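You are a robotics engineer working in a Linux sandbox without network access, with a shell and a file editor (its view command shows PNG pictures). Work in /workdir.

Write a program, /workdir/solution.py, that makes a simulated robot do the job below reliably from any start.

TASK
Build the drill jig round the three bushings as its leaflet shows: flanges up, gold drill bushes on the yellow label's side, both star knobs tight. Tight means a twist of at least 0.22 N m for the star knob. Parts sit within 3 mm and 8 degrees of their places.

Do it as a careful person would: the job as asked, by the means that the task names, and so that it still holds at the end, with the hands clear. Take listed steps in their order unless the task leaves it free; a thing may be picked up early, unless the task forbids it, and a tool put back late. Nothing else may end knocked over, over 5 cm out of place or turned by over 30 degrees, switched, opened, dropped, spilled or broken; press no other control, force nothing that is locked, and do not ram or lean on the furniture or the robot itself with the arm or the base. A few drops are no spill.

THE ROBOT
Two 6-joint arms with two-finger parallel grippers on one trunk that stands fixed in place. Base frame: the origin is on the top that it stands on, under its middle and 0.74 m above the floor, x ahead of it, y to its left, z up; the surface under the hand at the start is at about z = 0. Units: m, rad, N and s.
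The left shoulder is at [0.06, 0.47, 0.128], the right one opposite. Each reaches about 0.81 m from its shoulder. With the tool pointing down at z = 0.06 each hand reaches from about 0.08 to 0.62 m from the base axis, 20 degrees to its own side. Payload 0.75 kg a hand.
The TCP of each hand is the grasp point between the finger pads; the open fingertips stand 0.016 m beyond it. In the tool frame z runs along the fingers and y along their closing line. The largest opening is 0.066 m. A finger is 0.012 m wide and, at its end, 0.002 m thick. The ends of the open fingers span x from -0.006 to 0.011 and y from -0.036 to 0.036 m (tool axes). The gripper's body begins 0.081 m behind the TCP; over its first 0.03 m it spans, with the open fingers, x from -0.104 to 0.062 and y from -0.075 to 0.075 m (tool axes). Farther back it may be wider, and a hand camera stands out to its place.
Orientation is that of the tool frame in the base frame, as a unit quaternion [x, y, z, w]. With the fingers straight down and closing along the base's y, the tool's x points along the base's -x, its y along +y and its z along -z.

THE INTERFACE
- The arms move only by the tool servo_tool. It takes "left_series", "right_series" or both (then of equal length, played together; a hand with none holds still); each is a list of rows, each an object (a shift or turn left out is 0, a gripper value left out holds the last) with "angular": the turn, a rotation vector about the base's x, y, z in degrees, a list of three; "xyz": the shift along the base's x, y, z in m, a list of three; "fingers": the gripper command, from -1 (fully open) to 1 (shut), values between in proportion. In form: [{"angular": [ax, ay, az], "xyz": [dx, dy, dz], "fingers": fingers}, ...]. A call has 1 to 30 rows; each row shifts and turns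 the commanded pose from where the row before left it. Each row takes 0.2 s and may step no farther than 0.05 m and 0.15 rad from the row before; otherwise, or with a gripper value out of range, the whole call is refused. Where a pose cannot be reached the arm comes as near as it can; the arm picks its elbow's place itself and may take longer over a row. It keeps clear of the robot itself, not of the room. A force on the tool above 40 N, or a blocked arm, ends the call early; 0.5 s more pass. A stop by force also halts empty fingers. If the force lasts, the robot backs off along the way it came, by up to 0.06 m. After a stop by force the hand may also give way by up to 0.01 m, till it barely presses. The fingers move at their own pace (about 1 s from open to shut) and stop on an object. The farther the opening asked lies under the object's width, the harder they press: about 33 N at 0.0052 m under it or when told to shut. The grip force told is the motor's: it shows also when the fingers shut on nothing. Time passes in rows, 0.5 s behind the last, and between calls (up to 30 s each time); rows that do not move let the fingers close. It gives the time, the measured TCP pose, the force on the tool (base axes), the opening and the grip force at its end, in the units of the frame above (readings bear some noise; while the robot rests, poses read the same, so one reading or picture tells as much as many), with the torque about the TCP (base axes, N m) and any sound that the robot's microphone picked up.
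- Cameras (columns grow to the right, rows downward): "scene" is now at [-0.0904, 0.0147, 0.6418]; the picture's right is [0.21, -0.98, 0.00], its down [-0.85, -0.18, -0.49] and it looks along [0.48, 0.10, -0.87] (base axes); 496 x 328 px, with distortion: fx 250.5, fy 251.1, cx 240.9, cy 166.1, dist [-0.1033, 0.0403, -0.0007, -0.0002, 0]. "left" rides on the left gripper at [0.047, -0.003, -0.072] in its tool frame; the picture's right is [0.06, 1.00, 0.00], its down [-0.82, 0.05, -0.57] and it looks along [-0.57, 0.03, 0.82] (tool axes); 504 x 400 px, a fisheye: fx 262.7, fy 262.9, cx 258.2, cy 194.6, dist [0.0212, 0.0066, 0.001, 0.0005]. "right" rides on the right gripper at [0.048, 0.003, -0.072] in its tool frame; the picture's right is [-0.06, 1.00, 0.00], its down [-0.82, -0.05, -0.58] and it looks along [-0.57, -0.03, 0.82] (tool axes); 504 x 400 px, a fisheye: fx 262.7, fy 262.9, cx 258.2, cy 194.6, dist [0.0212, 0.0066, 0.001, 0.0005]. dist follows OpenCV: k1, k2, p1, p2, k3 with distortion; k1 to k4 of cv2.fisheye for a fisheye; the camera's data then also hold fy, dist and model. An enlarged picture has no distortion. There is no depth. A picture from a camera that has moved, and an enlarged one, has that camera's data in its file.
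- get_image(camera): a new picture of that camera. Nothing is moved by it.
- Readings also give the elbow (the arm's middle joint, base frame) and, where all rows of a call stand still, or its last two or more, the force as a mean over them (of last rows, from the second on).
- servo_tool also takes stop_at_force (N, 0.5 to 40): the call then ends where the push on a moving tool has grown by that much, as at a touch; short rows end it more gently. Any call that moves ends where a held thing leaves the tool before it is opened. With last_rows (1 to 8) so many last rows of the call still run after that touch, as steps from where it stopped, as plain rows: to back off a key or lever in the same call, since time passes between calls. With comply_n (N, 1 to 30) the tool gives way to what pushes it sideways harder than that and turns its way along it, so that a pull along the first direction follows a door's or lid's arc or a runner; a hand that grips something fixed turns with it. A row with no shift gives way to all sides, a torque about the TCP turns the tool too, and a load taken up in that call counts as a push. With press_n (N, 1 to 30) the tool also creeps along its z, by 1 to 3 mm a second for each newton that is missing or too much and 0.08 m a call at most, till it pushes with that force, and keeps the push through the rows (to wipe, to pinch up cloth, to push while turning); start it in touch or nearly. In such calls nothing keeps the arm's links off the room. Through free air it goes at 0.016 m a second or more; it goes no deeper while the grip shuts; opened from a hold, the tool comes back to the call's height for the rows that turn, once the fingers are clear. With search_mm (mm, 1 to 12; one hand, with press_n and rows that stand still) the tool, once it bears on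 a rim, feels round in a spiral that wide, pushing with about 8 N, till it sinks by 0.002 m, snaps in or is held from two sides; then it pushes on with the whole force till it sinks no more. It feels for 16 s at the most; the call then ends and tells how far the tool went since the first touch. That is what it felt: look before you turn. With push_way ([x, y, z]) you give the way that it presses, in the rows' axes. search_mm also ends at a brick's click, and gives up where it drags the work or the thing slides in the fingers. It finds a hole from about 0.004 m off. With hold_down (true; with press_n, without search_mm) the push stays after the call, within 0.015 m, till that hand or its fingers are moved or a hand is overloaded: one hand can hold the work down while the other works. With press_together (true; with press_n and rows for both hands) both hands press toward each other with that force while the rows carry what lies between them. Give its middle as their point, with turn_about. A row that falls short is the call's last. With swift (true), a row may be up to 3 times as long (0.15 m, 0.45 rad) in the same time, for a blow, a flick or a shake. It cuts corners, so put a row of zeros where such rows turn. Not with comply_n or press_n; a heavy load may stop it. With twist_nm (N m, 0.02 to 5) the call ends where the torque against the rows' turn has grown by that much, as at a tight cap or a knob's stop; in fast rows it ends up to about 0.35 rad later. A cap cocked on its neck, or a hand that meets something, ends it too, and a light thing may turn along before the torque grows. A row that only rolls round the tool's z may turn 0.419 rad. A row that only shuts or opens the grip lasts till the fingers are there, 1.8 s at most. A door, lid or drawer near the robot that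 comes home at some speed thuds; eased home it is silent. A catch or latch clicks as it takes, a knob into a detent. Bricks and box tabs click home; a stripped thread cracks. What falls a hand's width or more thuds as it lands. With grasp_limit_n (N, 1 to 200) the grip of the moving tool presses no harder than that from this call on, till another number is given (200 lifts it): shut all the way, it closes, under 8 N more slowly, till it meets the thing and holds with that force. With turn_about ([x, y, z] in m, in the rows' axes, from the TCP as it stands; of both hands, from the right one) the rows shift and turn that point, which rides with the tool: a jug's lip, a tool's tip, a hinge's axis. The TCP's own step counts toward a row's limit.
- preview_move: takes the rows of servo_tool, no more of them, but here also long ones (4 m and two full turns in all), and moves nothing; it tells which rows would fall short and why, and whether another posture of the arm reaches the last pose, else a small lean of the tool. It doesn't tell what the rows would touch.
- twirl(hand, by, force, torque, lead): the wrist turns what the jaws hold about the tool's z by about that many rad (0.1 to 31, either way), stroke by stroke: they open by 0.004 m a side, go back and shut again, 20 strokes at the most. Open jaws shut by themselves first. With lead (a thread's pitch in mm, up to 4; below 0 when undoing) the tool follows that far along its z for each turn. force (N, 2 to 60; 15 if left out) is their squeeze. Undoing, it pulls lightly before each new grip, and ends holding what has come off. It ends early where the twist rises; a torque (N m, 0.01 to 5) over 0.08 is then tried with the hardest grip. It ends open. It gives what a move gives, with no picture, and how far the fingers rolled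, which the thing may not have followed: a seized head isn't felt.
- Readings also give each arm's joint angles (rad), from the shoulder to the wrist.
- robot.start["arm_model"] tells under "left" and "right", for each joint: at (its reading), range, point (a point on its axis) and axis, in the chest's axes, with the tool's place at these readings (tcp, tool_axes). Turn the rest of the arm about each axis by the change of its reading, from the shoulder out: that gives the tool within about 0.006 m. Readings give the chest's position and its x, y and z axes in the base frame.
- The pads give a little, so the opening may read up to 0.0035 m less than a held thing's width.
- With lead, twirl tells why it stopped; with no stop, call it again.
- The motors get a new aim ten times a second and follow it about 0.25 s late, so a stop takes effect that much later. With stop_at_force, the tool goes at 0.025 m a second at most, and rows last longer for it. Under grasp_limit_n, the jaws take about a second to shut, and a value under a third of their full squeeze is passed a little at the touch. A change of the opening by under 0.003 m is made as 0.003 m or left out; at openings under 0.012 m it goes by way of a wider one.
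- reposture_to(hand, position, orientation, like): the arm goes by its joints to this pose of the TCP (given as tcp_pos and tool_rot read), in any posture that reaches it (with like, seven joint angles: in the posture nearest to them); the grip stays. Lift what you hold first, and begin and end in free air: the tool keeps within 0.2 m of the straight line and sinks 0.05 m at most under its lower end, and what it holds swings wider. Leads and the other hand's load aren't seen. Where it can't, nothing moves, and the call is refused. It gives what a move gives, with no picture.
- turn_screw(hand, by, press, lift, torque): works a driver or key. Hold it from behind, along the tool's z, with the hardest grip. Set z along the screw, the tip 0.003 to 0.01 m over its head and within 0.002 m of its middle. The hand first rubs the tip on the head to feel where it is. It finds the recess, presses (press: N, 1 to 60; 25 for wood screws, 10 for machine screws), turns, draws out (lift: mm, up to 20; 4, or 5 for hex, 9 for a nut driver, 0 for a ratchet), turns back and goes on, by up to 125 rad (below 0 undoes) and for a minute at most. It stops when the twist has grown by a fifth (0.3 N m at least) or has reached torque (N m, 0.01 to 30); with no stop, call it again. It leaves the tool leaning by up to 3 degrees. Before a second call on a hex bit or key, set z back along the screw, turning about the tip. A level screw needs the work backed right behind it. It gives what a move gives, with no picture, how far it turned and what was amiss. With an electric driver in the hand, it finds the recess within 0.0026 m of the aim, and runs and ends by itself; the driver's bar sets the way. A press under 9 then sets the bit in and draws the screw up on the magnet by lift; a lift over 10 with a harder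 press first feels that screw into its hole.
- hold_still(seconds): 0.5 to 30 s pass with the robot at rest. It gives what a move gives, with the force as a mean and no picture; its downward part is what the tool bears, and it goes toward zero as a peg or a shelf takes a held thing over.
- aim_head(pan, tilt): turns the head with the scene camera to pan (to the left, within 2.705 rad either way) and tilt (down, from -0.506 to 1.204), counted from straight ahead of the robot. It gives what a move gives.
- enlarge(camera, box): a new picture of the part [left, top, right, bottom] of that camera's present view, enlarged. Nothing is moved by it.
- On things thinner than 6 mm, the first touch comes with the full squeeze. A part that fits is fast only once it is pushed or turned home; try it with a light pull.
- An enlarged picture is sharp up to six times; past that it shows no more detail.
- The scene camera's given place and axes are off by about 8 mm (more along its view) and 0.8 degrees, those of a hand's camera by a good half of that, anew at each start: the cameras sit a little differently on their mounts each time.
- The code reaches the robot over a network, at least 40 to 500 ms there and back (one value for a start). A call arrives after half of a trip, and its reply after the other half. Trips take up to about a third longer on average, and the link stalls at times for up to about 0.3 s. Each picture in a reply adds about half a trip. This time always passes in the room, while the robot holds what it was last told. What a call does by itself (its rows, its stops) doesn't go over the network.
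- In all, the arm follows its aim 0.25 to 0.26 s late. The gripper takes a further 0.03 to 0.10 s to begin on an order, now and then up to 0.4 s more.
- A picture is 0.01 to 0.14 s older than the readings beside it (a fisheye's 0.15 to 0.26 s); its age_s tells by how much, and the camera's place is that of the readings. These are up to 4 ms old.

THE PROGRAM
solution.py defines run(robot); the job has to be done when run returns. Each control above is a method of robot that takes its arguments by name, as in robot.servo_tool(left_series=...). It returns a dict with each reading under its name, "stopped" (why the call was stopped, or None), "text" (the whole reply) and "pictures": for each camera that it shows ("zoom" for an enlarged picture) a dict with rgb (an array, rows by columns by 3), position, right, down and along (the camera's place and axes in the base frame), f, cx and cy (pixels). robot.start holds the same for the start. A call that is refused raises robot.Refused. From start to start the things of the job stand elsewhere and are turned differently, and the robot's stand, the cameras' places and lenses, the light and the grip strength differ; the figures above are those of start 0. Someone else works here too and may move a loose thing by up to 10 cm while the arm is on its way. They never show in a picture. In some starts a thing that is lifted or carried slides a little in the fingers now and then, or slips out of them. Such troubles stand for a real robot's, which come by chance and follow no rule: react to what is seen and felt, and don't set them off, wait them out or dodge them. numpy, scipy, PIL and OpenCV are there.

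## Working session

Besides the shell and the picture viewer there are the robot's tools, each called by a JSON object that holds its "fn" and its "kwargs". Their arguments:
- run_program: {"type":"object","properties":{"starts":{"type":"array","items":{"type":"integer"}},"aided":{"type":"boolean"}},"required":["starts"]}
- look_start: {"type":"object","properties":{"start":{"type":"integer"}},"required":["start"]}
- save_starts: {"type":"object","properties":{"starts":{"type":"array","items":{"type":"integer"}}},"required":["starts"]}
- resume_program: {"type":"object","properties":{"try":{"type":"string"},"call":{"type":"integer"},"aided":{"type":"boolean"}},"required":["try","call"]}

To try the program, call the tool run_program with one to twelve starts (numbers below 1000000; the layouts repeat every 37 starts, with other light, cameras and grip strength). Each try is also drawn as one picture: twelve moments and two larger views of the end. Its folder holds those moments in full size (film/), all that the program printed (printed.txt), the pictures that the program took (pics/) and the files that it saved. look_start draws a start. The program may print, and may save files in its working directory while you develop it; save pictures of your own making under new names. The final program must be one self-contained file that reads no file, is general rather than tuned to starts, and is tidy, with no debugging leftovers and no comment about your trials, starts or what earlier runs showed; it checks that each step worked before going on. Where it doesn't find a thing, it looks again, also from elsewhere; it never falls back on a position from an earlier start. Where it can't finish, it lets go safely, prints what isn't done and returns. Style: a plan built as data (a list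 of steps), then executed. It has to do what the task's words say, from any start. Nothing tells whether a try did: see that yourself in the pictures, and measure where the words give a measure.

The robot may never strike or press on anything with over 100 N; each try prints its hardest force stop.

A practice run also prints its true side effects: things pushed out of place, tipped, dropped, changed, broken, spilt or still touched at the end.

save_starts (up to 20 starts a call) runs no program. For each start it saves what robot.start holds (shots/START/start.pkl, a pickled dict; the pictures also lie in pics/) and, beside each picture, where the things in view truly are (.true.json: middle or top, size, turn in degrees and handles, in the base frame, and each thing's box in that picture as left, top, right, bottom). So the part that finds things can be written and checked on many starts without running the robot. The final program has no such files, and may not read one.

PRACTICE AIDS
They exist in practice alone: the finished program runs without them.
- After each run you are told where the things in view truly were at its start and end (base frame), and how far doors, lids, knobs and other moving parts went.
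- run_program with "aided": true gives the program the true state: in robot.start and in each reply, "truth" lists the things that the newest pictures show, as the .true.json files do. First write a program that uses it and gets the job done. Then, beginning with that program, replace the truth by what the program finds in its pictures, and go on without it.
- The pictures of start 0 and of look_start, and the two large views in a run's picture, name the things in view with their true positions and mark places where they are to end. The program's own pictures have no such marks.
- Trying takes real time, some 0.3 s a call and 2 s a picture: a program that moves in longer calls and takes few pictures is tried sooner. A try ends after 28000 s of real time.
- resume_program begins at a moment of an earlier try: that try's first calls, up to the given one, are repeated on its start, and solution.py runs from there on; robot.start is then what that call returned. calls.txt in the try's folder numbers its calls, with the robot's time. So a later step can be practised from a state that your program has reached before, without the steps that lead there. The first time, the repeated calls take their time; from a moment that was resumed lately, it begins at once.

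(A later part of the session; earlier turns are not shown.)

```bash
cd /workdir/dev; cat src/50_planner*
```

```text
# ---------------------------------------------------------------- choosing grips and ways

CRUISE = 0.125                      # nothing on the bench but the leaflet is this high
WALL = 0.64                         # the hands keep within this much to either side
LEANS = (0, 0.25, -0.25, 0.5, -0.5)
STEEP_LEANS = (0, 0.3, 0.5, 0.65, 0.75, 0.82, 0.88, 0.94, -0.3, -0.5, -0.65, -0.72)
EASY = 2.5                          # a move that costs less than this is made as it is
TIPS = np.array([(9.5, 0, 16.9), (-0.5, 0, 16.9)]) * MM


def gripping(thing, R):
    """The tool's pose that has the axes R and pinches the thing at its waist, with the fingertips off the ground."""
    tool = pose(moved(thing.T, thing.waist[1]) - R @ thing.kind.pinch * MM, R)
    ground = moved(thing.T, thing.kind.shape.cloud)[:, 2].min()
    return shifted(tool, UP * max(ground + 0.8 * MM - moved(tool, TIPS)[:, 2].min(), 0))


def grips(thing):
    """The tool poses at which a thing can be pinched, each with the thing's pose as seen from it."""
    kind, axis = thing.kind, thing.T[:3, 2]
    upturned = axis[2] < -0.9
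    if abs(axis[2]) > 0.9:
        turns = itertools.product(yaw_of(thing.T) + np.radians(kind.holds), STEEP_LEANS if upturned else LEANS)
    else:
        turns = itertools.product(np.arctan2(axis[1], axis[0]) + np.array([0, np.pi]), STEEP_LEANS)
    for yaw, lean in turns:
        tool = gripping(thing, pointing(yaw, lean))
        yield tool, inverse(tool) @ facing(thing, tool)


def facing(thing, tool):
    """The thing's pose; a round thing is turned about its axis so that its y is the fingers' closing line."""
    if thing.kind.alike is not ROUND:
        return thing.T
    line = thing.T[:3, :3].T @ tool[:3, 1]
    return thing.T @ standing(0, 0, 0, np.arctan2(-line[0], line[1]))


def lowest(tool, hold=None, kind=None):
    """The height of the lowest point of the hand and of what it holds."""
    points = [hull.corners for hull in HAND] + [TIPS]
    if kind:
        points.append(moved(hold, kind.shape.bounds))
    return moved(tool, np.vstack(points))[:, 2].min()


def cruising(tool, hold=None, kind=None):
    """The pose straight above, high enough to cross the bench."""
    return shifted(tool, UP * max(CRUISE - lowest(tool, hold, kind), 0))


class Room:
    """The things that a hand has to keep clear of."""

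    def __init__(self, things, arms):
        solids = [(thing.kind.shape, thing.T) for thing in things] + robot_solids(arms)
        self.points = np.vstack([moved(T, shape.cloud) for shape, T in solids])
        self.tree = cKDTree(self.points)

    def gap(self, tool, hulls, radius, under=0.03):
        """The least distance between hulls in the tool's frame and anything near, down to so far under them."""
        corners = moved(tool, np.vstack([hull.corners for hull in hulls]))
        near = self.points[self.tree.query_ball_point(corners.mean(0), radius)]
        near = moved(inverse(tool), near[near[:, 2] > corners[:, 2].min() - under])
        return min(WALL - np.abs(corners[:, 1]).max(), *(hull.distance(near).min(initial=0.03) for hull in hulls))

    def hand_gap(self, tool):
        return min(self.gap(tool, HAND, 0.18), min(moved(tool, hull.corners)[:, 2].min() for hull in HAND))

    def crowding(self, tool, narrow, wide):
        """How tight it is for the hand with its fingers between two openings (mm); infinite where it won't fit."""
        tips = self.gap(tool, [member[0] for member in fingers(narrow, wide).members], 0.09, -0.5 * MM)
        if tips < 1.5 * MM:
            return np.inf
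        body = self.hand_gap(tool)
        return np.inf if body < 5 * MM else 300 * max(9 * MM - tips, 0) + 100 * max(22 * MM - body, 0)


def robot_solids(arms):
    return [(POLE, pose())] + [(ARM_FOOT, standing(*arm.shoulder[:2])) for arm in arms]


@dataclass
class Move:
    """One pick and place: the tool's pose and opening at the pick; the thing's and the tool's poses at the end."""
    cost: float
    arm: Arm
    thing: Thing
    grip: np.ndarray
    opening: float
    goal: np.ndarray
    end: np.ndarray
    release: np.ndarray


def best_move(arms, things, thing, goals, turns, centre=None):
    """The cheapest way to bring a thing to one of the goals, turned by any of the turns (degrees), or None."""
    kind, room, costs = thing.kind, Room([other for other in things if other is not thing], arms), {}
    width = thing.waist[0]
    openings = [min(width + spare, OPENING / MM) for spare in (16, 9, 6)]

    def cost(arm, tool, hold, wide):
        key = (np.round(tool, 4) + 0.0).tobytes(), wide
        if (arm, key) not in costs:
            high = cruising(tool, hold, kind)
            strain = arm.strain(tool) + 0.3 * arm.strain(high)
            if strain < np.inf and key not in costs:
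                costs[key] = room.crowding(tool, width, wide) + (np.inf if room.hand_gap(high) < 0.012 else 0)
            costs[arm, key] = strain + costs.get(key, 0) + 6 * (1 + tool[2, 2]), arm.solve(tool)
        return costs[arm, key]

    best = None
    ends = [(goal, goal @ standing(0, 0, 0, turn)) for goal in goals for turn in np.radians(turns)]
    for arm, (grip, hold) in itertools.product(arms, grips(thing)):
        if kind is KNOB and centre is not None and grip[2, 2] > -0.99:
            continue
        first, opening = min((cost(arm, grip, hold, wide)[0] + 0.5 * k ** 2, wide) for k, wide in enumerate(openings))
        if first >= (best.cost if best else np.inf):
            continue
        back, start = inverse(hold), arm.solve(grip)
        for goal, end in ends:
            release = end @ back
            if release[2, 2] > -0.45:
                continue
            second, finish = cost(arm, release, hold, openings[1])
            if first + second < (best.cost if best else np.inf):
                total = first + second + 0.05 * (norm(finish - start) + norm(start - arm.q))
                if centre is not None:
                    total += 0.4 + 3 * release[:2, 0] @ (centre[:2] - release[:2, 3])
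                if not best or total < best.cost:
                    best = Move(total, arm, thing, grip, opening * MM, goal, end, release)
    return best


def free_spots(arms, things, thing, towards):
    """Free places on the bench for a thing, the best for its way on towards a point first."""
    room = Room([other for other in things if other is not thing], arms)
    spots = grid(np.arange(0.1, 0.5, 0.02), np.arange(-0.44, 0.45, 0.02), [0])
    space = cKDTree(room.points[:, :2]).query(spots[:, :2])[0] - thing.kind.shape.high[0]
    away = norm(spots - thing.middle)
    cost = 0.5 * away - 4 * np.minimum(space, 0.06) + (away < 0.1) * thing.upright
    for point in (thing.middle, towards):
        shoulder = min((arm.shoulder[:2] for arm in arms), key=lambda shoulder: norm(shoulder - point[:2]))
        cost += 8 * np.maximum(np.abs(norm(spots[:, :2] - shoulder) - 0.39) - 0.13, 0)
    chosen = []
    for k in np.argsort(cost):
        if space[k] > 0.018 and len(chosen) < 8 and all(norm(spots[k] - spot) > 0.05 for spot in chosen):
            chosen.append(spots[k])
    return chosen


def route(arms, things, thing, goals, centre):
    """The first move of the easiest way to one of the goals, or to any free place if there are none."""
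    kind, others = thing.kind, [other for other in things if other is not thing]
    direct = best_move(arms, things, thing, goals, kind.alike, centre) if thing.upright else None
    if direct and direct.cost < EASY or kind is PLATE:
        return direct
    limit = direct.cost - 0.7 if direct else np.inf
    spots = free_spots(arms, things, thing, goals[0][:3, 3] if goals else thing.middle)
    for spot in spots[:3 if direct else None] if lean_of(thing.T) < 2.7 else ():
        there = Thing(kind, standing(*spot))
        first = best_move(arms, things, thing, [there.T], ROUND)
        if first and first.cost < limit:
            second = best_move(arms, others, there, goals, kind.alike, centre) if goals else first
            if second and second.cost < limit:
                return first
    if thing.upright:
        return direct
    pitch = np.radians(kind.pitches[1] if lean_of(thing.T) < 2.7 else 90)
    for spot, yaw in itertools.product(spots[:4], np.radians(ROUND[::3])):
        there = Thing(kind, resting(kind, spot, 0, pitch, yaw))
        first = best_move(arms, things, thing, [there.T], (0, 180))
        if first and best_move(arms, others, there, [standing(*spot)], ROUND):
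            return first
    return None


def clearing(arms, things, loose, thing, goals, centre):
    """A move that takes away a loose neighbour which keeps the hands from the thing, or None."""
    near = [other for other in loose if other is not thing and other.kind is not PLATE
            and norm(other.middle - thing.middle) < 0.1]
    if near and route(arms, [t for t in things if t not in near], thing, goals, centre):
        for other in sorted(near, key=lambda other: norm(other.middle - thing.middle)):
            move = route(arms, things, other, [], centre)
            if move:
                return move
    return None
```

```bash
cd /workdir/dev; cat src/60_job*
```

```text
# ---------------------------------------------------------------- the plan

@dataclass(frozen=True)
class Step:
    """A skill of Job, applied to parts of one kind and their seats: x, y, z (mm) and yaw (degrees) on the base."""
    skill: str
    kind: Kind
    seats: tuple


KNOB_SEATS = tuple((x, 0, 81, 0) for x in STUDS)
PLAN = [
    Step("fit", SPIGOT, tuple((x, 0, 10, 0) for x in NESTS)),
    Step("fit", BUSHING, tuple((x, 0, 34, 0) for x in NESTS)),
    Step("fit", PILLAR, tuple((x, 0, 24, 0) for x in STUDS)),
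    Step("fit", PLATE, ((0, 0, 60, 0),)),
    Step("fit", WASHER, tuple((x, 0, 72, -90) for x in STUDS)),
    Step("fit", KNOB, KNOB_SEATS),
    Step("tighten", KNOB, KNOB_SEATS),
    Step("fit", GOLD, tuple((x, -ROW, 61, 0) for x in NESTS)),
    Step("fit", BLACK, tuple((x, ROW, 61, 0) for x in NESTS)),
]
LEAD = 1.25 * MM / (2 * np.pi)   # how far a knob sinks for each rad
STROKE = 4 * np.pi / 3           # four lobes
TIGHT = 0.4                      # N m as read, which includes the wrist's friction
SURE = 0.52                      # the score from which a thing counts as found
PATIENCE = 14                    # attempts that one step may take


def seat_pose(seat):
    return standing(*np.array(seat[:3]) * MM, np.radians(seat[3]))


def level(T, z=0.0):
    return standing(*T[:2, 3], z, yaw_of(T))


def turned(T, angles, heights=(0,)):
    return [nudged(T, (0, 0, z * MM, 0, 0, np.radians(angle))) for z in heights for angle in angles]


# ---------------------------------------------------------------- the bench

class Bench:
    """What is known of the things on the bench, and the ways of getting about and looking at them."""

    def __init__(self, robot):
        self.robot = robot
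        self.arms = [Arm(robot, side) for side in ("left", "right")]
        self.scene_correction = pose()
        self.base, self.calibrated = None, False
        self.fixtures, self.loose, self.refuted = [], [], []
        self.fitted = {}    # (kind, seat): pose on the base

    def things(self):
        fitted = [Thing(kind, self.base.T @ T, 1.0) for (kind, _), T in self.fitted.items()]
        return [self.base] + self.fixtures + self.loose + fitted

    def jig(self):
        return Group([(BASE.shape, pose())] + [(kind.shape, T) for (kind, _), T in self.fitted.items()])

    def wanted(self):
        return {step.kind: sum((step.kind, seat) not in self.fitted for seat in step.seats) for step in PLAN}

    def travel(self, arm, T):
        """Lifts the hand, crosses the bench clear of everything tall, and ends over T or at it."""
        load = (arm.hold, arm.held.kind) if arm.held else ()
        path = arm.rise(CRUISE - lowest(arm.tool(), *load))
        end = arm.solve(cruising(T, *load))
        if end is None:
            raise Trouble("a pose lies out of reach")
        room = Room(self.fixtures, self.arms)
        hulls = HAND + [member[0] for member in arm.fingers().members]
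        if arm.held:
            hulls.append(Hull(moved(arm.hold, arm.held.kind.shape.bounds) / MM))
        routes = [[end]]
        for x, y, z in ((0.28, 0.2, 0.18), (0.22, 0.12, 0.25), (0.3, 0.35, 0.25)):
            via = arm.solve(pose((x, np.sign(arm.shoulder[1]) * y, z), pointing(0)))
            routes.append([np.r_[via[:5], (path[-1][5] + end[5]) / 2], end])
        ways = []
        for stops in routes:
            way = [q for a, b in zip([path[-1]] + stops, stops) for q in arm.swing(a, b)]
            ways.append((min(room.gap(arm.tool(q), hulls, 0.25) for q in way[::2]), way))
            if ways[-1][0] > 0.02:
                break
        arm.follow(path + max(ways, key=lambda way: way[0])[1])

    def park(self, *arms):
        for arm in arms:
            T = pose((0.33, arm.shoulder[1], 0.26), pointing(0))
            if norm(difference(arm.tool(), T)[:3]) > 0.03:
                self.travel(arm, T)

    def visit(self, arm, T):
        """Parks the other arm and brings this one to T."""
        self.park(*(other for other in self.arms if other is not arm))
        self.travel(arm, T)
        if norm(difference(arm.tool(), T)[:3]) > 0.008:
            arm.move(T)

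    def viewpoints(self, arm, targets, distances):
        """Poses, high over the bench, from which the hand's camera looks at one of the targets."""
        room, poses = Room(self.things(), self.arms), []
        for yaw, lean, target, distance in itertools.product(np.radians(ROUND[::2]), (-0.35, 0, 0.25), targets, distances):
            R = pointing(yaw, lean)
            tool = pose(target - R @ moved(arm.mount, UP * distance), R)
            if lowest(tool) > CRUISE and arm.strain(tool) < 0.5 and room.hand_gap(tool) >= 0.03:
                poses.append(tool)
        return poses

    def look_at(self, target, distances, away=None):
        """Brings a hand's camera to look down at a point, from the side that faces away. Gives the arm, or None."""
        options = [(arm, tool) for arm in self.arms for tool in self.viewpoints(arm, [target], distances)]
        if not options:
            return None

        def cost(option):
            arm, tool = option
            view = (tool @ arm.mount)[:3, 2]
            return view[2] + 0.3 * norm(tool[:3, 3] - arm.tool()[:3, 3]) + (0 if away is None else unit(view[:2]) @ away[:2])

        arm, tool = min(options, key=cost)
        self.visit(arm, tool)
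        return arm

    def overview(self):
        """The scene camera's picture of the bench, and a sharper one stitched from enlargements."""
        self.park(*self.arms)
        wide = Picture(self.robot.get_image(camera="scene")["pictures"]["scene"])
        wide.T = self.scene_correction @ wide.told
        bench = grid(np.linspace(-0.09, 0.66, 6), np.linspace(-0.62, 0.62, 6), [0])
        return wide, sharpened(self.robot, "scene", wide, bench, (4, 2))

    def find_base(self):
        """Finds the base and its label with the scene camera, turning the head if need be."""
        for pan, tilt in ((0, 1.1), (0.15, 1.0), (-0.15, 1.2)):
            self.robot.aim_head(pan=pan, tilt=tilt)
            wide, sharp = self.overview()
            masks = colours(sharp)
            fit = find_large(sharp, BASE, masks["green"], (0, 0, 0.015), (0,))
            T = label_side(sharp, masks["gold"], fit.T)
            if fit.support > 0.45 and T is not None:
                return wide, sharp, refine(sharp, BASE.shape, T, slack((5, 5, 6), (1, 1, 1)))
        raise Trouble("the base was not found")

    def find_fixtures(self, wide, sharp):
        fits = {LEAFLET: find_large(wide, LEAFLET, colours(wide)["blue"], (0.027, -0.103, 0.044), (np.pi / 2, -np.pi / 2)),
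                RACK: find_large(sharp, RACK, colours(sharp)["wood"], (0, 0, 0.015), (0, np.pi / 2))}
        found = [Thing(kind, level(fit.T)) for kind, fit in fits.items() if fit.support > 0.5]
        self.fixtures = found + [old for old in self.fixtures if all(old.kind is not new.kind for new in found)]

    def guesses_in(self, picture, kinds, known, centre, reach):
        """Guesses at the parts of these kinds in a picture, other than the known ones."""
        plates = []
        picture.blockers += robot_solids(self.arms) + [(t.kind.shape, t.T) for t in self.fixtures if t.kind is LEAFLET]
        if PLATE in kinds:
            fit = find_large(picture, PLATE, colours(picture)["blue"], (0, 0, 0.01), (0,))
            flat = fit.T[2, 3] < 0.008 and lean_of(fit.T) < 0.06
            if fit.support > 0.55 and on_bench(fit.T[:3, 3]) and picture.visible(fit.T[None, :3, 3])[0]:
                plates = [Thing(PLATE, level(fit.T) if flat else fit.T, fit.support)]
        return plates + find_small(picture, [kind for kind in SMALL if kind in kinds], known + plates, centre, reach)

    def examine(self, arm, thing):
        """The thing as an enlarged picture from the hand's camera shows it, scored by how well it fits."""
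        kind = thing.kind
        picture = arm.look(None if kind is PLATE else thing.surroundings)
        turns = [0] if kind.alike is ROUND and abs(thing.T[2, 2]) > 0.9 else [-10, -5, 0, 5, 10]
        fit = locate(picture, kind.shape, turned(thing.T, turns, (-4, 2)), 0.018, slack((4, 4, 2), (0.4, 0.4, 4)))
        turn = about_z(difference(fit.T, thing.T)[5] * (len(turns) > 1))
        return Thing(kind, pose(fit.T[:3, 3], turn @ thing.T[:3, :3]), fit.support * (fit.count > 40))

    def search(self, target, missing, known, hints):
        """The missing parts that a hand's camera makes sure of round a target."""
        arm, found = self.look_at(target, (0.25, 0.3, 0.35)), []
        if arm:
            guesses = self.guesses_in(arm.look(), missing, known, target, 0.2)
            guesses += [hint for hint in hints if norm(hint.middle - target) < 0.2]
            for guess in sorted(guesses, key=lambda guess: -guess.score)[:8]:
                if guess.score > 0.3 and not any(clash(guess, thing) and thing.score > 0.65 for thing in found):
                    found.append(self.examine(arm, guess))
        return [thing for thing in found if thing.score > SURE]

    def find_loose(self, sharp):
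        """Finds the loose parts in the scene's picture, and looks with the hands for those that it leaves in doubt."""
        self.loose, wanted = [], self.wanted()
        guesses = self.guesses_in(sharp, [kind for kind in wanted if wanted[kind]], self.things(), np.zeros(2), np.inf)
        guesses = [guess for guess in guesses if not any(
            guess.kind is old.kind and norm(guess.middle - old.middle) < 0.008
            and abs(lean_of(guess.T) - lean_of(old.T)) < 0.1 for old in self.refuted)]
        targets = list(grid((0.08, 0.28, 0.48), (-0.45, -0.15, 0.15, 0.45), [0.012]))
        while True:
            self.loose = likeliest(guesses, wanted)
            doubtful = [thing for thing in self.loose if thing.score < SURE]
            missing = [kind for kind in wanted if sum(t.kind is kind and t.score >= SURE for t in self.loose) < wanted[kind]]
            if not targets or not missing:
                return
            hints = np.array([thing.middle for thing in doubtful + self.refuted[-1:]] or [self.base.T[:3, 3]])
            target = targets.pop(int(np.argmin([norm(hints - target).min() for target in targets])))
            guesses += self.search(target, missing, [thing for thing in self.things() if thing not in doubtful], doubtful)

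    def calibrate_arms(self):
        """Calibrates the hands' cameras on the fingers, and the arms on widely differing views of the base."""
        sightings, rough = [], self.base.T
        for arm in self.arms:
            poses = self.viewpoints(arm, moved(rough, [(-0.05, 0, 0.02), (0.05, 0, 0.02)]), (0.25, 0.3))
            mounted, count = False, 0
            for tool in varied(arm, poses, 5, 3):
                self.visit(arm, tool)
                picture = arm.look()
                mounted = mounted or fit_mount(arm, picture)
                guesses = turned(self.base.T, np.linspace(-5, 5, 7), (-12, 0, 12))
                fit = locate(picture, BASE.shape, guesses, 0.045, slack((10, 10, 10), (2, 2, 2)))
                if mounted and fit.support > 0.5:
                    sightings.append(sighting(arm, fit))
                    self.base.T, count = calibrate(self.arms, sightings, rough), count + 1
                if count == 5:
                    break
            if count < 3:
                raise Trouble(f"the {arm.side} hand's camera did not find the base")

    def get_ready(self):
        """Finds the base, calibrates both arms and all cameras on it, and then finds the parts."""
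        for arm in self.arms:
            arm.spread(OPENING)
        wide, sharp, seen = self.find_base()
        self.base = Thing(BASE, level(seen.T))
        self.find_fixtures(wide, sharp)
        self.calibrate_arms()
        self.scene_correction = scene_correction(sharp, seen, self.base.T) @ self.scene_correction
        wide.T = sharp.T = self.scene_correction @ wide.told
        self.calibrated = True
        self.find_fixtures(wide, sharp)
        self.find_loose(sharp)

    def survey(self):
        """Finds everything afresh."""
        wide, sharp = self.overview()
        doubt = slack((4, 4, 3), (0.5, 0.5, 2))
        here = locate(sharp, self.jig(), [self.base.T], 0.008, doubt)
        anywhere = locate(sharp, self.jig(), turned(self.base.T, range(-45, 46, 3)), 0.12, doubt)
        if anywhere.support > here.support + 0.15:
            self.base.T = level(anywhere.T)
        self.find_fixtures(wide, sharp)
        self.find_loose(sharp)

    def sight_jig(self, arm, reach, closely=False):
        """Where the hand's camera sees the jig."""
        picture = arm.look()
        if arm.held:
            picture.blockers.append((arm.held.kind.shape, arm.tool() @ arm.hold))
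        guesses = turned(self.base.T, np.linspace(-1.8, 1.8, 5) if reach > 0.01 else [0])
        fit = locate(picture, self.jig(), guesses, reach, slack((3, 3, 2), (0.4, 0.4, 1)))
        if fit.support < 0.35:
            raise Trouble("the jig is not where it was")
        if closely:
            sharp = sharpened(self.robot, arm.side, picture, picture.on_level(picture.outline(self.jig(), fit.T)[1], 0), (1, 3))
            fit = locate(sharp, self.jig(), turned(fit.T, (-0.5, 0, 0.5)), 0.002, slack((2, 2, 2), (0.4, 0.4, 1)))
        self.base.T = level(fit.T)
        return fit.T

    def sight_held(self, arm):
        """Measures how the held thing sits in the fingers, and tells whether it was seen there."""
        kind, T = arm.held.kind, arm.tool() @ arm.hold
        shape = kind.shape
        picture = arm.look(None if kind is PLATE else moved(T, shape.middle + 1.3 * (shape.bounds - shape.middle)))
        tool, pinch = arm.tool(), pose(np.array(kind.pinch) * MM)

        def best(tilts, depths, reach, doubt):
            guesses = [tool @ pinch @ pose(UP * z * MM, (0, np.radians(tilt), 0)) @ inverse(pinch) @ arm.hold
                       for tilt in tilts for z in depths]
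            return locate(picture, shape, guesses, reach, slack((2, 0.5, 2), (1, doubt, 2), tool))

        fit = best([0], (-3, 0, 3), 0.005, 2)
        if fit.support < 0.48:
            slid = best(range(-30, 31, 6), (-6, -2, 2, 6), 0.009, 4)
            fit = slid if slid.support > fit.support + 0.04 else fit
        if fit.support > 0.3:
            arm.hold = inverse(tool) @ fit.T
        return fit.support > 0.3

    def sight_seat(self, arm, kind, seat):
        """The pose, on the base, of the part that the hand's camera sees at a seat, and how well it fits."""
        known = self.fitted.pop((kind, seat), None)
        try:
            shape, place = kind.shape, seat_pose(seat)
            picture = arm.look()
            both = Group([(self.jig(), pose())] + [(shape, place if known is None else known)] * (kind is not KNOB))
            picture.blockers += [(shape, self.base.T @ shifted(place, UP * z * MM)) for z in (0, 9) if kind is KNOB]
            jig = locate(picture, both, [self.base.T], 0.01, slack((3, 3, 2), (0.4, 0.4, 1))).T
< truncated lines 292-322 >
...point)

    def ends(self):
        """That error at both ends of the part's underside."""
        return np.array([self.error((x, 0, 0)) for x in 0.85 * self.arm.held.kind.shape.bounds[[0, -1], 0]])

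    def hover(self):
        """Comes down in steps till the part is centred just over its entry. Gives how far it trails in height."""
        for height in np.array([12, 7, 3, 9, 5, 2.5, 9, 5, 2.5]) * MM:
            self.arm.move(self.tool(self.entry + height), 0.01)
            if height < 4 * MM and norm(self.ends()[:, :2]).max() < 1.4 * MM:
                break
        return np.clip(0.8 * (self.error()[2] - self.entry - height), -0.002, 0.003)

    def lower(self, height, offset=(0, 0)):
        self.arm.move(self.tool(height, offset), 0.004, free=False)

    def wiggle(self, height, width):
        """Circles the part about its place and swings it, with only the joints that leave its height alone."""
        times = np.linspace(0, 1, 28)
        radii = width * np.minimum(0.3 + times, 1) * np.minimum(8 * (1 - times), 1)
        swings = np.c_[2 * np.sin(22 * times), np.zeros((28, 3)), 5 * np.cos(22 * times), 6 * np.sin(13 * times)]
        self.arm.follow(list(self.arm.postures([self.tool(height)]) + swings * radii[:, None]), free=False)


class Job(Bench):
    """The skills that carry out the plan."""

    def __init__(self, robot):
        super().__init__(robot)
        self.tight = set()

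    def open_seats(self, step):
        done = self.fitted if step.skill == "fit" else self.tight
        return [seat for seat in step.seats if (step.kind, seat) not in done]

    def pick(self, move):
        """Looks at the thing from close by, pinches it and lifts it a little."""
        arm, thing, kind = move.arm, move.thing, move.thing.kind
        width, waist = thing.waist
        arm.spread(max(move.opening, 0.05))
        self.visit(arm, move.grip @ pose(-UP * (0.06 if kind is not PLATE else 0.09)))
        seen = self.examine(arm, thing)
        if seen.score < 0.4:
            self.refuted.append(thing)
            raise Trouble(f"the {kind.name} is not where it was")
        grip = gripping(seen, seen.T[:3, :3] @ thing.T[:3, :3].T @ move.grip[:3, :3])
        thing.T = seen.T
        if abs(arm.width - move.opening) > 0.004:
            arm.spread(move.opening)
        arm.move(grip @ pose(-UP * 0.025))
        arm.move(grip, 0.01)
        for _ in range(2):
            error = norm(difference(arm.tool(), grip)[:3])
            if error > 7 * MM:
                raise Trouble(f"the fingers met something at the {kind.name}")
            if error > 1.8 * MM:
                arm.move(grip)
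        thing.T = facing(thing, arm.tool())
        hold = inverse(arm.tool()) @ thing.T
        arm.spread(0)
        if abs(arm.width - (width - 1) * MM) > 4.5 * MM:
            raise Trouble(f"the fingers missed the {kind.name}")
        arm.held, arm.hold = thing, shifted(hold, [0, -moved(hold, waist)[1], 0])
        self.loose.remove(thing)
        arm.doubt += 3 * (kind is PLATE)
        arm.move(shifted(arm.tool(), UP * 0.025), 0.012)

    def let_go(self, arm, lift=0.03):
        arm.spread(min(arm.width + 0.012, OPENING))
        arm.held, arm.doubt = None, arm.doubt + 1
        arm.move(shifted(arm.tool(), UP * 0.02), 0.008)
        arm.follow(arm.rise(lift - 0.02))

    def set_down(self, arm, T):
        """Puts the held thing down on the bench, in the pose T."""
        thing = arm.held
        self.travel(arm, T @ inverse(arm.hold))
        planned = arm.hold
        self.sight_held(arm)
        tool = T @ inverse(arm.hold)
        if arm.strain(tool) == np.inf or min(moved(tool, hull.corners)[:, 2].min() for hull in HAND) < 0.005:
            tool = shifted(T @ inverse(planned), T[:3, 3] - (T @ inverse(planned) @ arm.hold)[:3, 3])
        arm.move(shifted(tool, UP * 0.02))
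        arm.move(shifted(tool, UP * 0.007), 0.008)
        for depth in (2, 6, 10):
            arm.move(shifted(tool, -UP * depth * MM), 0.003, free=False)
            if arm.tool()[2, 3] - tool[2, 3] > (2.5 - depth) * MM:
                break
        thing.T = shifted(T, (arm.tool() @ arm.hold - T)[:3, 3] * [1, 1, 0])
        self.loose.append(thing)
        self.let_go(arm)

    def insert(self, arm, place):
        """Brings the held part into its place on the base, and tells whether it went in."""
        kind, target = arm.held.kind, Target(arm, self.base.T, place)
        side = np.sign(target.jig[:3, 1] @ (arm.shoulder - target.jig[:3, 3]))
        self.travel(arm, target.tool(target.entry + 0.02, (0, 0.07 * side * (kind is PLATE))))
        target.jig = self.sight_jig(arm, 0.025, kind is PLATE)
        if not self.sight_held(arm):
            raise Trouble(f"the {kind.name} was not seen in the fingers")
        arm.move(target.tool(target.entry + 0.02))
        if kind is PLATE:
            return self.thread_plate(arm, target)
        target.jig = self.sight_jig(arm, 0.005)
        return self.start_knob(arm, target) if kind is KNOB else self.push_home(arm, target)

    def push_home(self, arm, target):
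        """Lowers a part into its hole or onto its pin, feeling for that if the part does not find it by itself."""
        target.hover()
        target.lower(target.entry - 0.008)
        if target.error()[2] > target.entry - 0.004:
            arm.press(10, search_mm=5)
        if target.error()[2] > target.entry - 0.004:
            return False
        if target.error()[2] > 0.002:
            slot = target.place[:2, 0] * MM
            target.lower(-0.003, slot if arm.held.kind is WASHER else np.clip(target.error()[:2], -0.003, 0.003) / 2)
        if target.error()[2] > 0.003:
            arm.press(12)
        return target.error()[2] < 0.004

    def start_knob(self, arm, target):
        """Sets a knob on its stud and gives it a first stroke."""
        target.place = target.place @ standing(0, 0, 0, round((arm.roll + STROKE / 2) / (np.pi / 3)) * np.pi / 3)
        arm.follow(arm.swing(arm.q, arm.solve(target.tool(target.entry + 0.02))))
        target.hover()
        target.lower(target.entry - 0.005)
        return arm.twist(STROKE, twist_nm=0.15)

    def thread_plate(self, arm, target):
        """Eases the plate onto both studs. It swivels between the pads and jams if it tilts, so its ends are watched."""
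        def ends():
            self.sight_held(arm)
            return target.ends()[:, 2]

        lag, hold = target.hover(), arm.hold
        shallow = target.entry - 0.005 - lag
        target.lower(shallow)
        for width in (0.004, 0.006, 0.008, 0.005, 0.007, 0.009, None):
            heights = ends()
            if np.ptp(heights) < 0.004 and heights.max() > target.entry - 0.003:
                target.lower(shallow - 0.003)
                heights = ends()
            if heights.max() < target.entry - 0.003:
                break
            if not width or norm(difference(arm.hold, hold)[3:]) > 0.13:
                return False
            target.wiggle(shallow, width if np.ptp(heights) < 0.005 else 0.65 * width)
        for _ in range(5):
            if heights.max() < 0.003 or np.ptp(heights) > 0.007:
                break
            target.lower(max(heights.mean() - 0.006, -0.002) - lag, np.clip(target.error()[:2], -0.002, 0.002))
            heights = ends()
        return True

    def check_seat(self, arm, kind, seat):
        """Looks whether a part sits in its seat, and takes note of it."""
        jig, seen = self.sight_seat(arm, kind, seat)
        error = difference(seen.T, seat_pose(seat))
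        if seen.score < 0.4:
            return False
        self.loose = [thing for thing in self.loose if thing.kind is not kind or not clash(thing, Thing(kind, jig @ seen.T))]
        if norm(error[:2]) < 2.5 * MM and (kind is KNOB or error[2] < 3 * MM) and (kind is not WASHER or abs(error[5]) < 0.1):
            self.fitted[kind, seat] = seen.T if kind is KNOB else seat_pose(seat)
        else:
            self.loose.append(Thing(kind, jig @ seen.T))
        return True

    def fit(self, step):
        """Makes the next move that the step's parts need: into a seat, or out of the way."""
        kind, centre = step.kind, self.base.T[:3, 3]
        goals = {seat: self.base.T @ seat_pose(seat) for seat in self.open_seats(step)}
        parts = sorted((thing for thing in self.loose if thing.kind is kind), key=lambda t: (not t.upright, -t.score))
        if not parts:
            raise Trouble(f"no {kind.name} was found")
        riders = [t for t in self.loose if kind is PLATE and t.kind is not PLATE and t.middle[2] > parts[0].middle[2]
                  and level_under(t.middle, parts) > 0]
        move = self.next_move(riders, [], centre) if riders else self.next_move(parts, list(goals.values()), centre)
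        move.arm.shunned += [move.grip, move.release]
        self.pick(move)
        seat = next((seat for seat, goal in goals.items() if goal is move.goal), None)
        if seat is None:
            self.set_down(move.arm, move.end)
        else:
            place = seat_pose(seat) @ inverse(move.goal) @ move.end
            if not any(self.insert(move.arm, place) for _ in range(1 if kind is PLATE else 3)):
                raise Trouble(f"the {kind.name} did not go home")
            self.let_go(move.arm, 0.055)
            if not self.check_seat(move.arm, kind, seat):
                raise Trouble(f"the {kind.name} was not seen in its seat")
        if seat is None or (kind, seat) in self.fitted:
            del move.arm.shunned[-2:]

    def next_move(self, parts, goals, centre):
        for part in parts:
            move = route(self.arms, self.things(), part, goals, centre)
            if move:
                return move
        for part in parts:
            move = clearing(self.arms, self.things(), self.loose, part, goals, centre)
            if move:
                return move
        self.refuted += parts
        raise Trouble(f"no {parts[0].kind.name} can be reached")

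    def tighten(self, step):
        """Turns a knob down its stud, stroke by stroke, till it is tight."""
        seat = self.open_seats(step)[0]
        knob, centre = Thing(KNOB, self.base.T @ self.fitted[KNOB, seat]), self.base.T[:3, 3]
        options = [(arm, gripping(knob, pointing(yaw))) for arm in self.arms for yaw in np.radians(ROUND)]
        arm, tool = min(options, key=lambda o: o[0].strain(o[1]) + 10 * o[1][:2, 0] @ (centre[:2] - knob.T[:2, 3]))
        arm.shunned.append(tool)
        arm.spread(0.056)
        self.visit(arm, shifted(tool, UP * 0.055))
        jig, seen = self.sight_seat(arm, KNOB, seat)
        if seen.score < 0.4:
            del self.fitted[KNOB, seat]
            raise Trouble("the star knob is not on its stud")
        knob.T = level(jig @ seen.T, (jig @ seen.T)[2, 3])
        to_go = (seen.T[2, 3] - seat[2] * MM) / LEAD
        for _ in range(18):
            grips = [gripping(knob, pointing(yaw_of(knob.T) + turn)) for turn in np.radians(KNOB.holds)]
            grip = min(grips, key=lambda T: abs(arm.sign * arm.solve(T)[5] + STROKE / 2))
            arm.wind_back(grip)
            arm.spread(0)
            if abs(arm.width - KNOB.width * MM) > 4 * MM:
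                raise Trouble("the fingers missed the star knob")
            before = arm.roll
            free = arm.twist(STROKE, 0.4 if to_go > STROKE + 8 else 0.148, twist_nm=0.15)
            tight = not free and self.pull_tight(arm)
            angle = arm.roll - before
            knob.T, to_go = knob.T @ standing(0, 0, -LEAD * angle * (to_go > 0), -angle), to_go - angle
            if tight:
                break
            arm.spread(0.049)
        self.let_go(arm, 0.055)
        self.visit(arm, shifted(tool, UP * 0.05))
        _, seen = self.sight_seat(arm, KNOB, seat)
        self.fitted[KNOB, seat] = seen.T
        if not tight or seen.T[2, 3] - seat[2] * MM > 4 * MM:
            raise Trouble("the star knob did not come tight on its washer")
        self.tight.add((KNOB, seat))

    def pull_tight(self, arm):
        """Turns on in small steps, and tells whether the twist has reached its mark."""
        step = 0.03
        for _ in range(14):
            if arm.roll > 2.85 or not arm.twist(step):
                return False
            if arm.torque() > TIGHT:
                return True
            step = np.clip(0.7 * (TIGHT - arm.torque()), 0.03, 0.1)
        return False

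    def empty_hands(self):
        """Puts back what the hands still hold, opens them and lifts them."""
        for arm in self.arms:
            if arm.held:
                arm.play([{"fingers": 1}])
                if arm.width > 0.005:
                    self.set_down(arm, arm.held.T)
                arm.held = None
            if lowest(arm.tool()) < CRUISE - 0.01:
                arm.spread(min(arm.width + 0.012, OPENING))
                arm.follow(arm.rise(CRUISE - lowest(arm.tool())))
            arm.spread(OPENING)

    def recover(self, step):
        """Gets back to a known state: hands empty, everything found afresh, the step's open seats looked at."""
        self.empty_hands()
        self.survey()
        if step.skill == "fit" and len([t for t in self.loose if t.kind is step.kind and not level_under(t.middle, [self.base])]) < len(self.open_seats(step)):
            for seat in self.open_seats(step):
                arm = self.look_at(moved(self.base.T, seat_pose(seat)[:3, 3] + UP * 0.01), (0.16, 0.2, 0.24))
                if arm:
                    self.check_seat(arm, step.kind, seat)

    def next_step(self):
        return next((step for step in PLAN if self.open_seats(step)), None)

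    def carry_out(self):
        """Works through the plan, starting afresh after each trouble, till it is done or a step has had its attempts."""
        attempts, troubled = dict.fromkeys(PLAN, 0), False
        while (step := self.next_step()) and attempts[step] < PATIENCE:
            attempts[step] += 1
            try:
                if not self.calibrated:
                    self.get_ready()
                elif troubled:
                    self.recover(step)
                troubled = False
                if self.open_seats(step):
                    getattr(self, step.skill)(step)
            except (Trouble, self.robot.Refused) as trouble:
                troubled = True
                print(f"Trying again: {trouble}.")

    def finish(self):
        """Leaves the hands empty and clear of the work, and tells what is not done."""
        for _ in range(3):
            with contextlib.suppress(Trouble, self.robot.Refused):
                self.empty_hands()
                self.park(*self.arms)
                break
        for step in PLAN:
            if self.open_seats(step):
                print(f"Not done: {step.skill} {step.kind.name} ({len(self.open_seats(step))} of {len(step.seats)}).")


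def run(robot):
    job = Job(robot)
    job.carry_out()
    job.finish()
```

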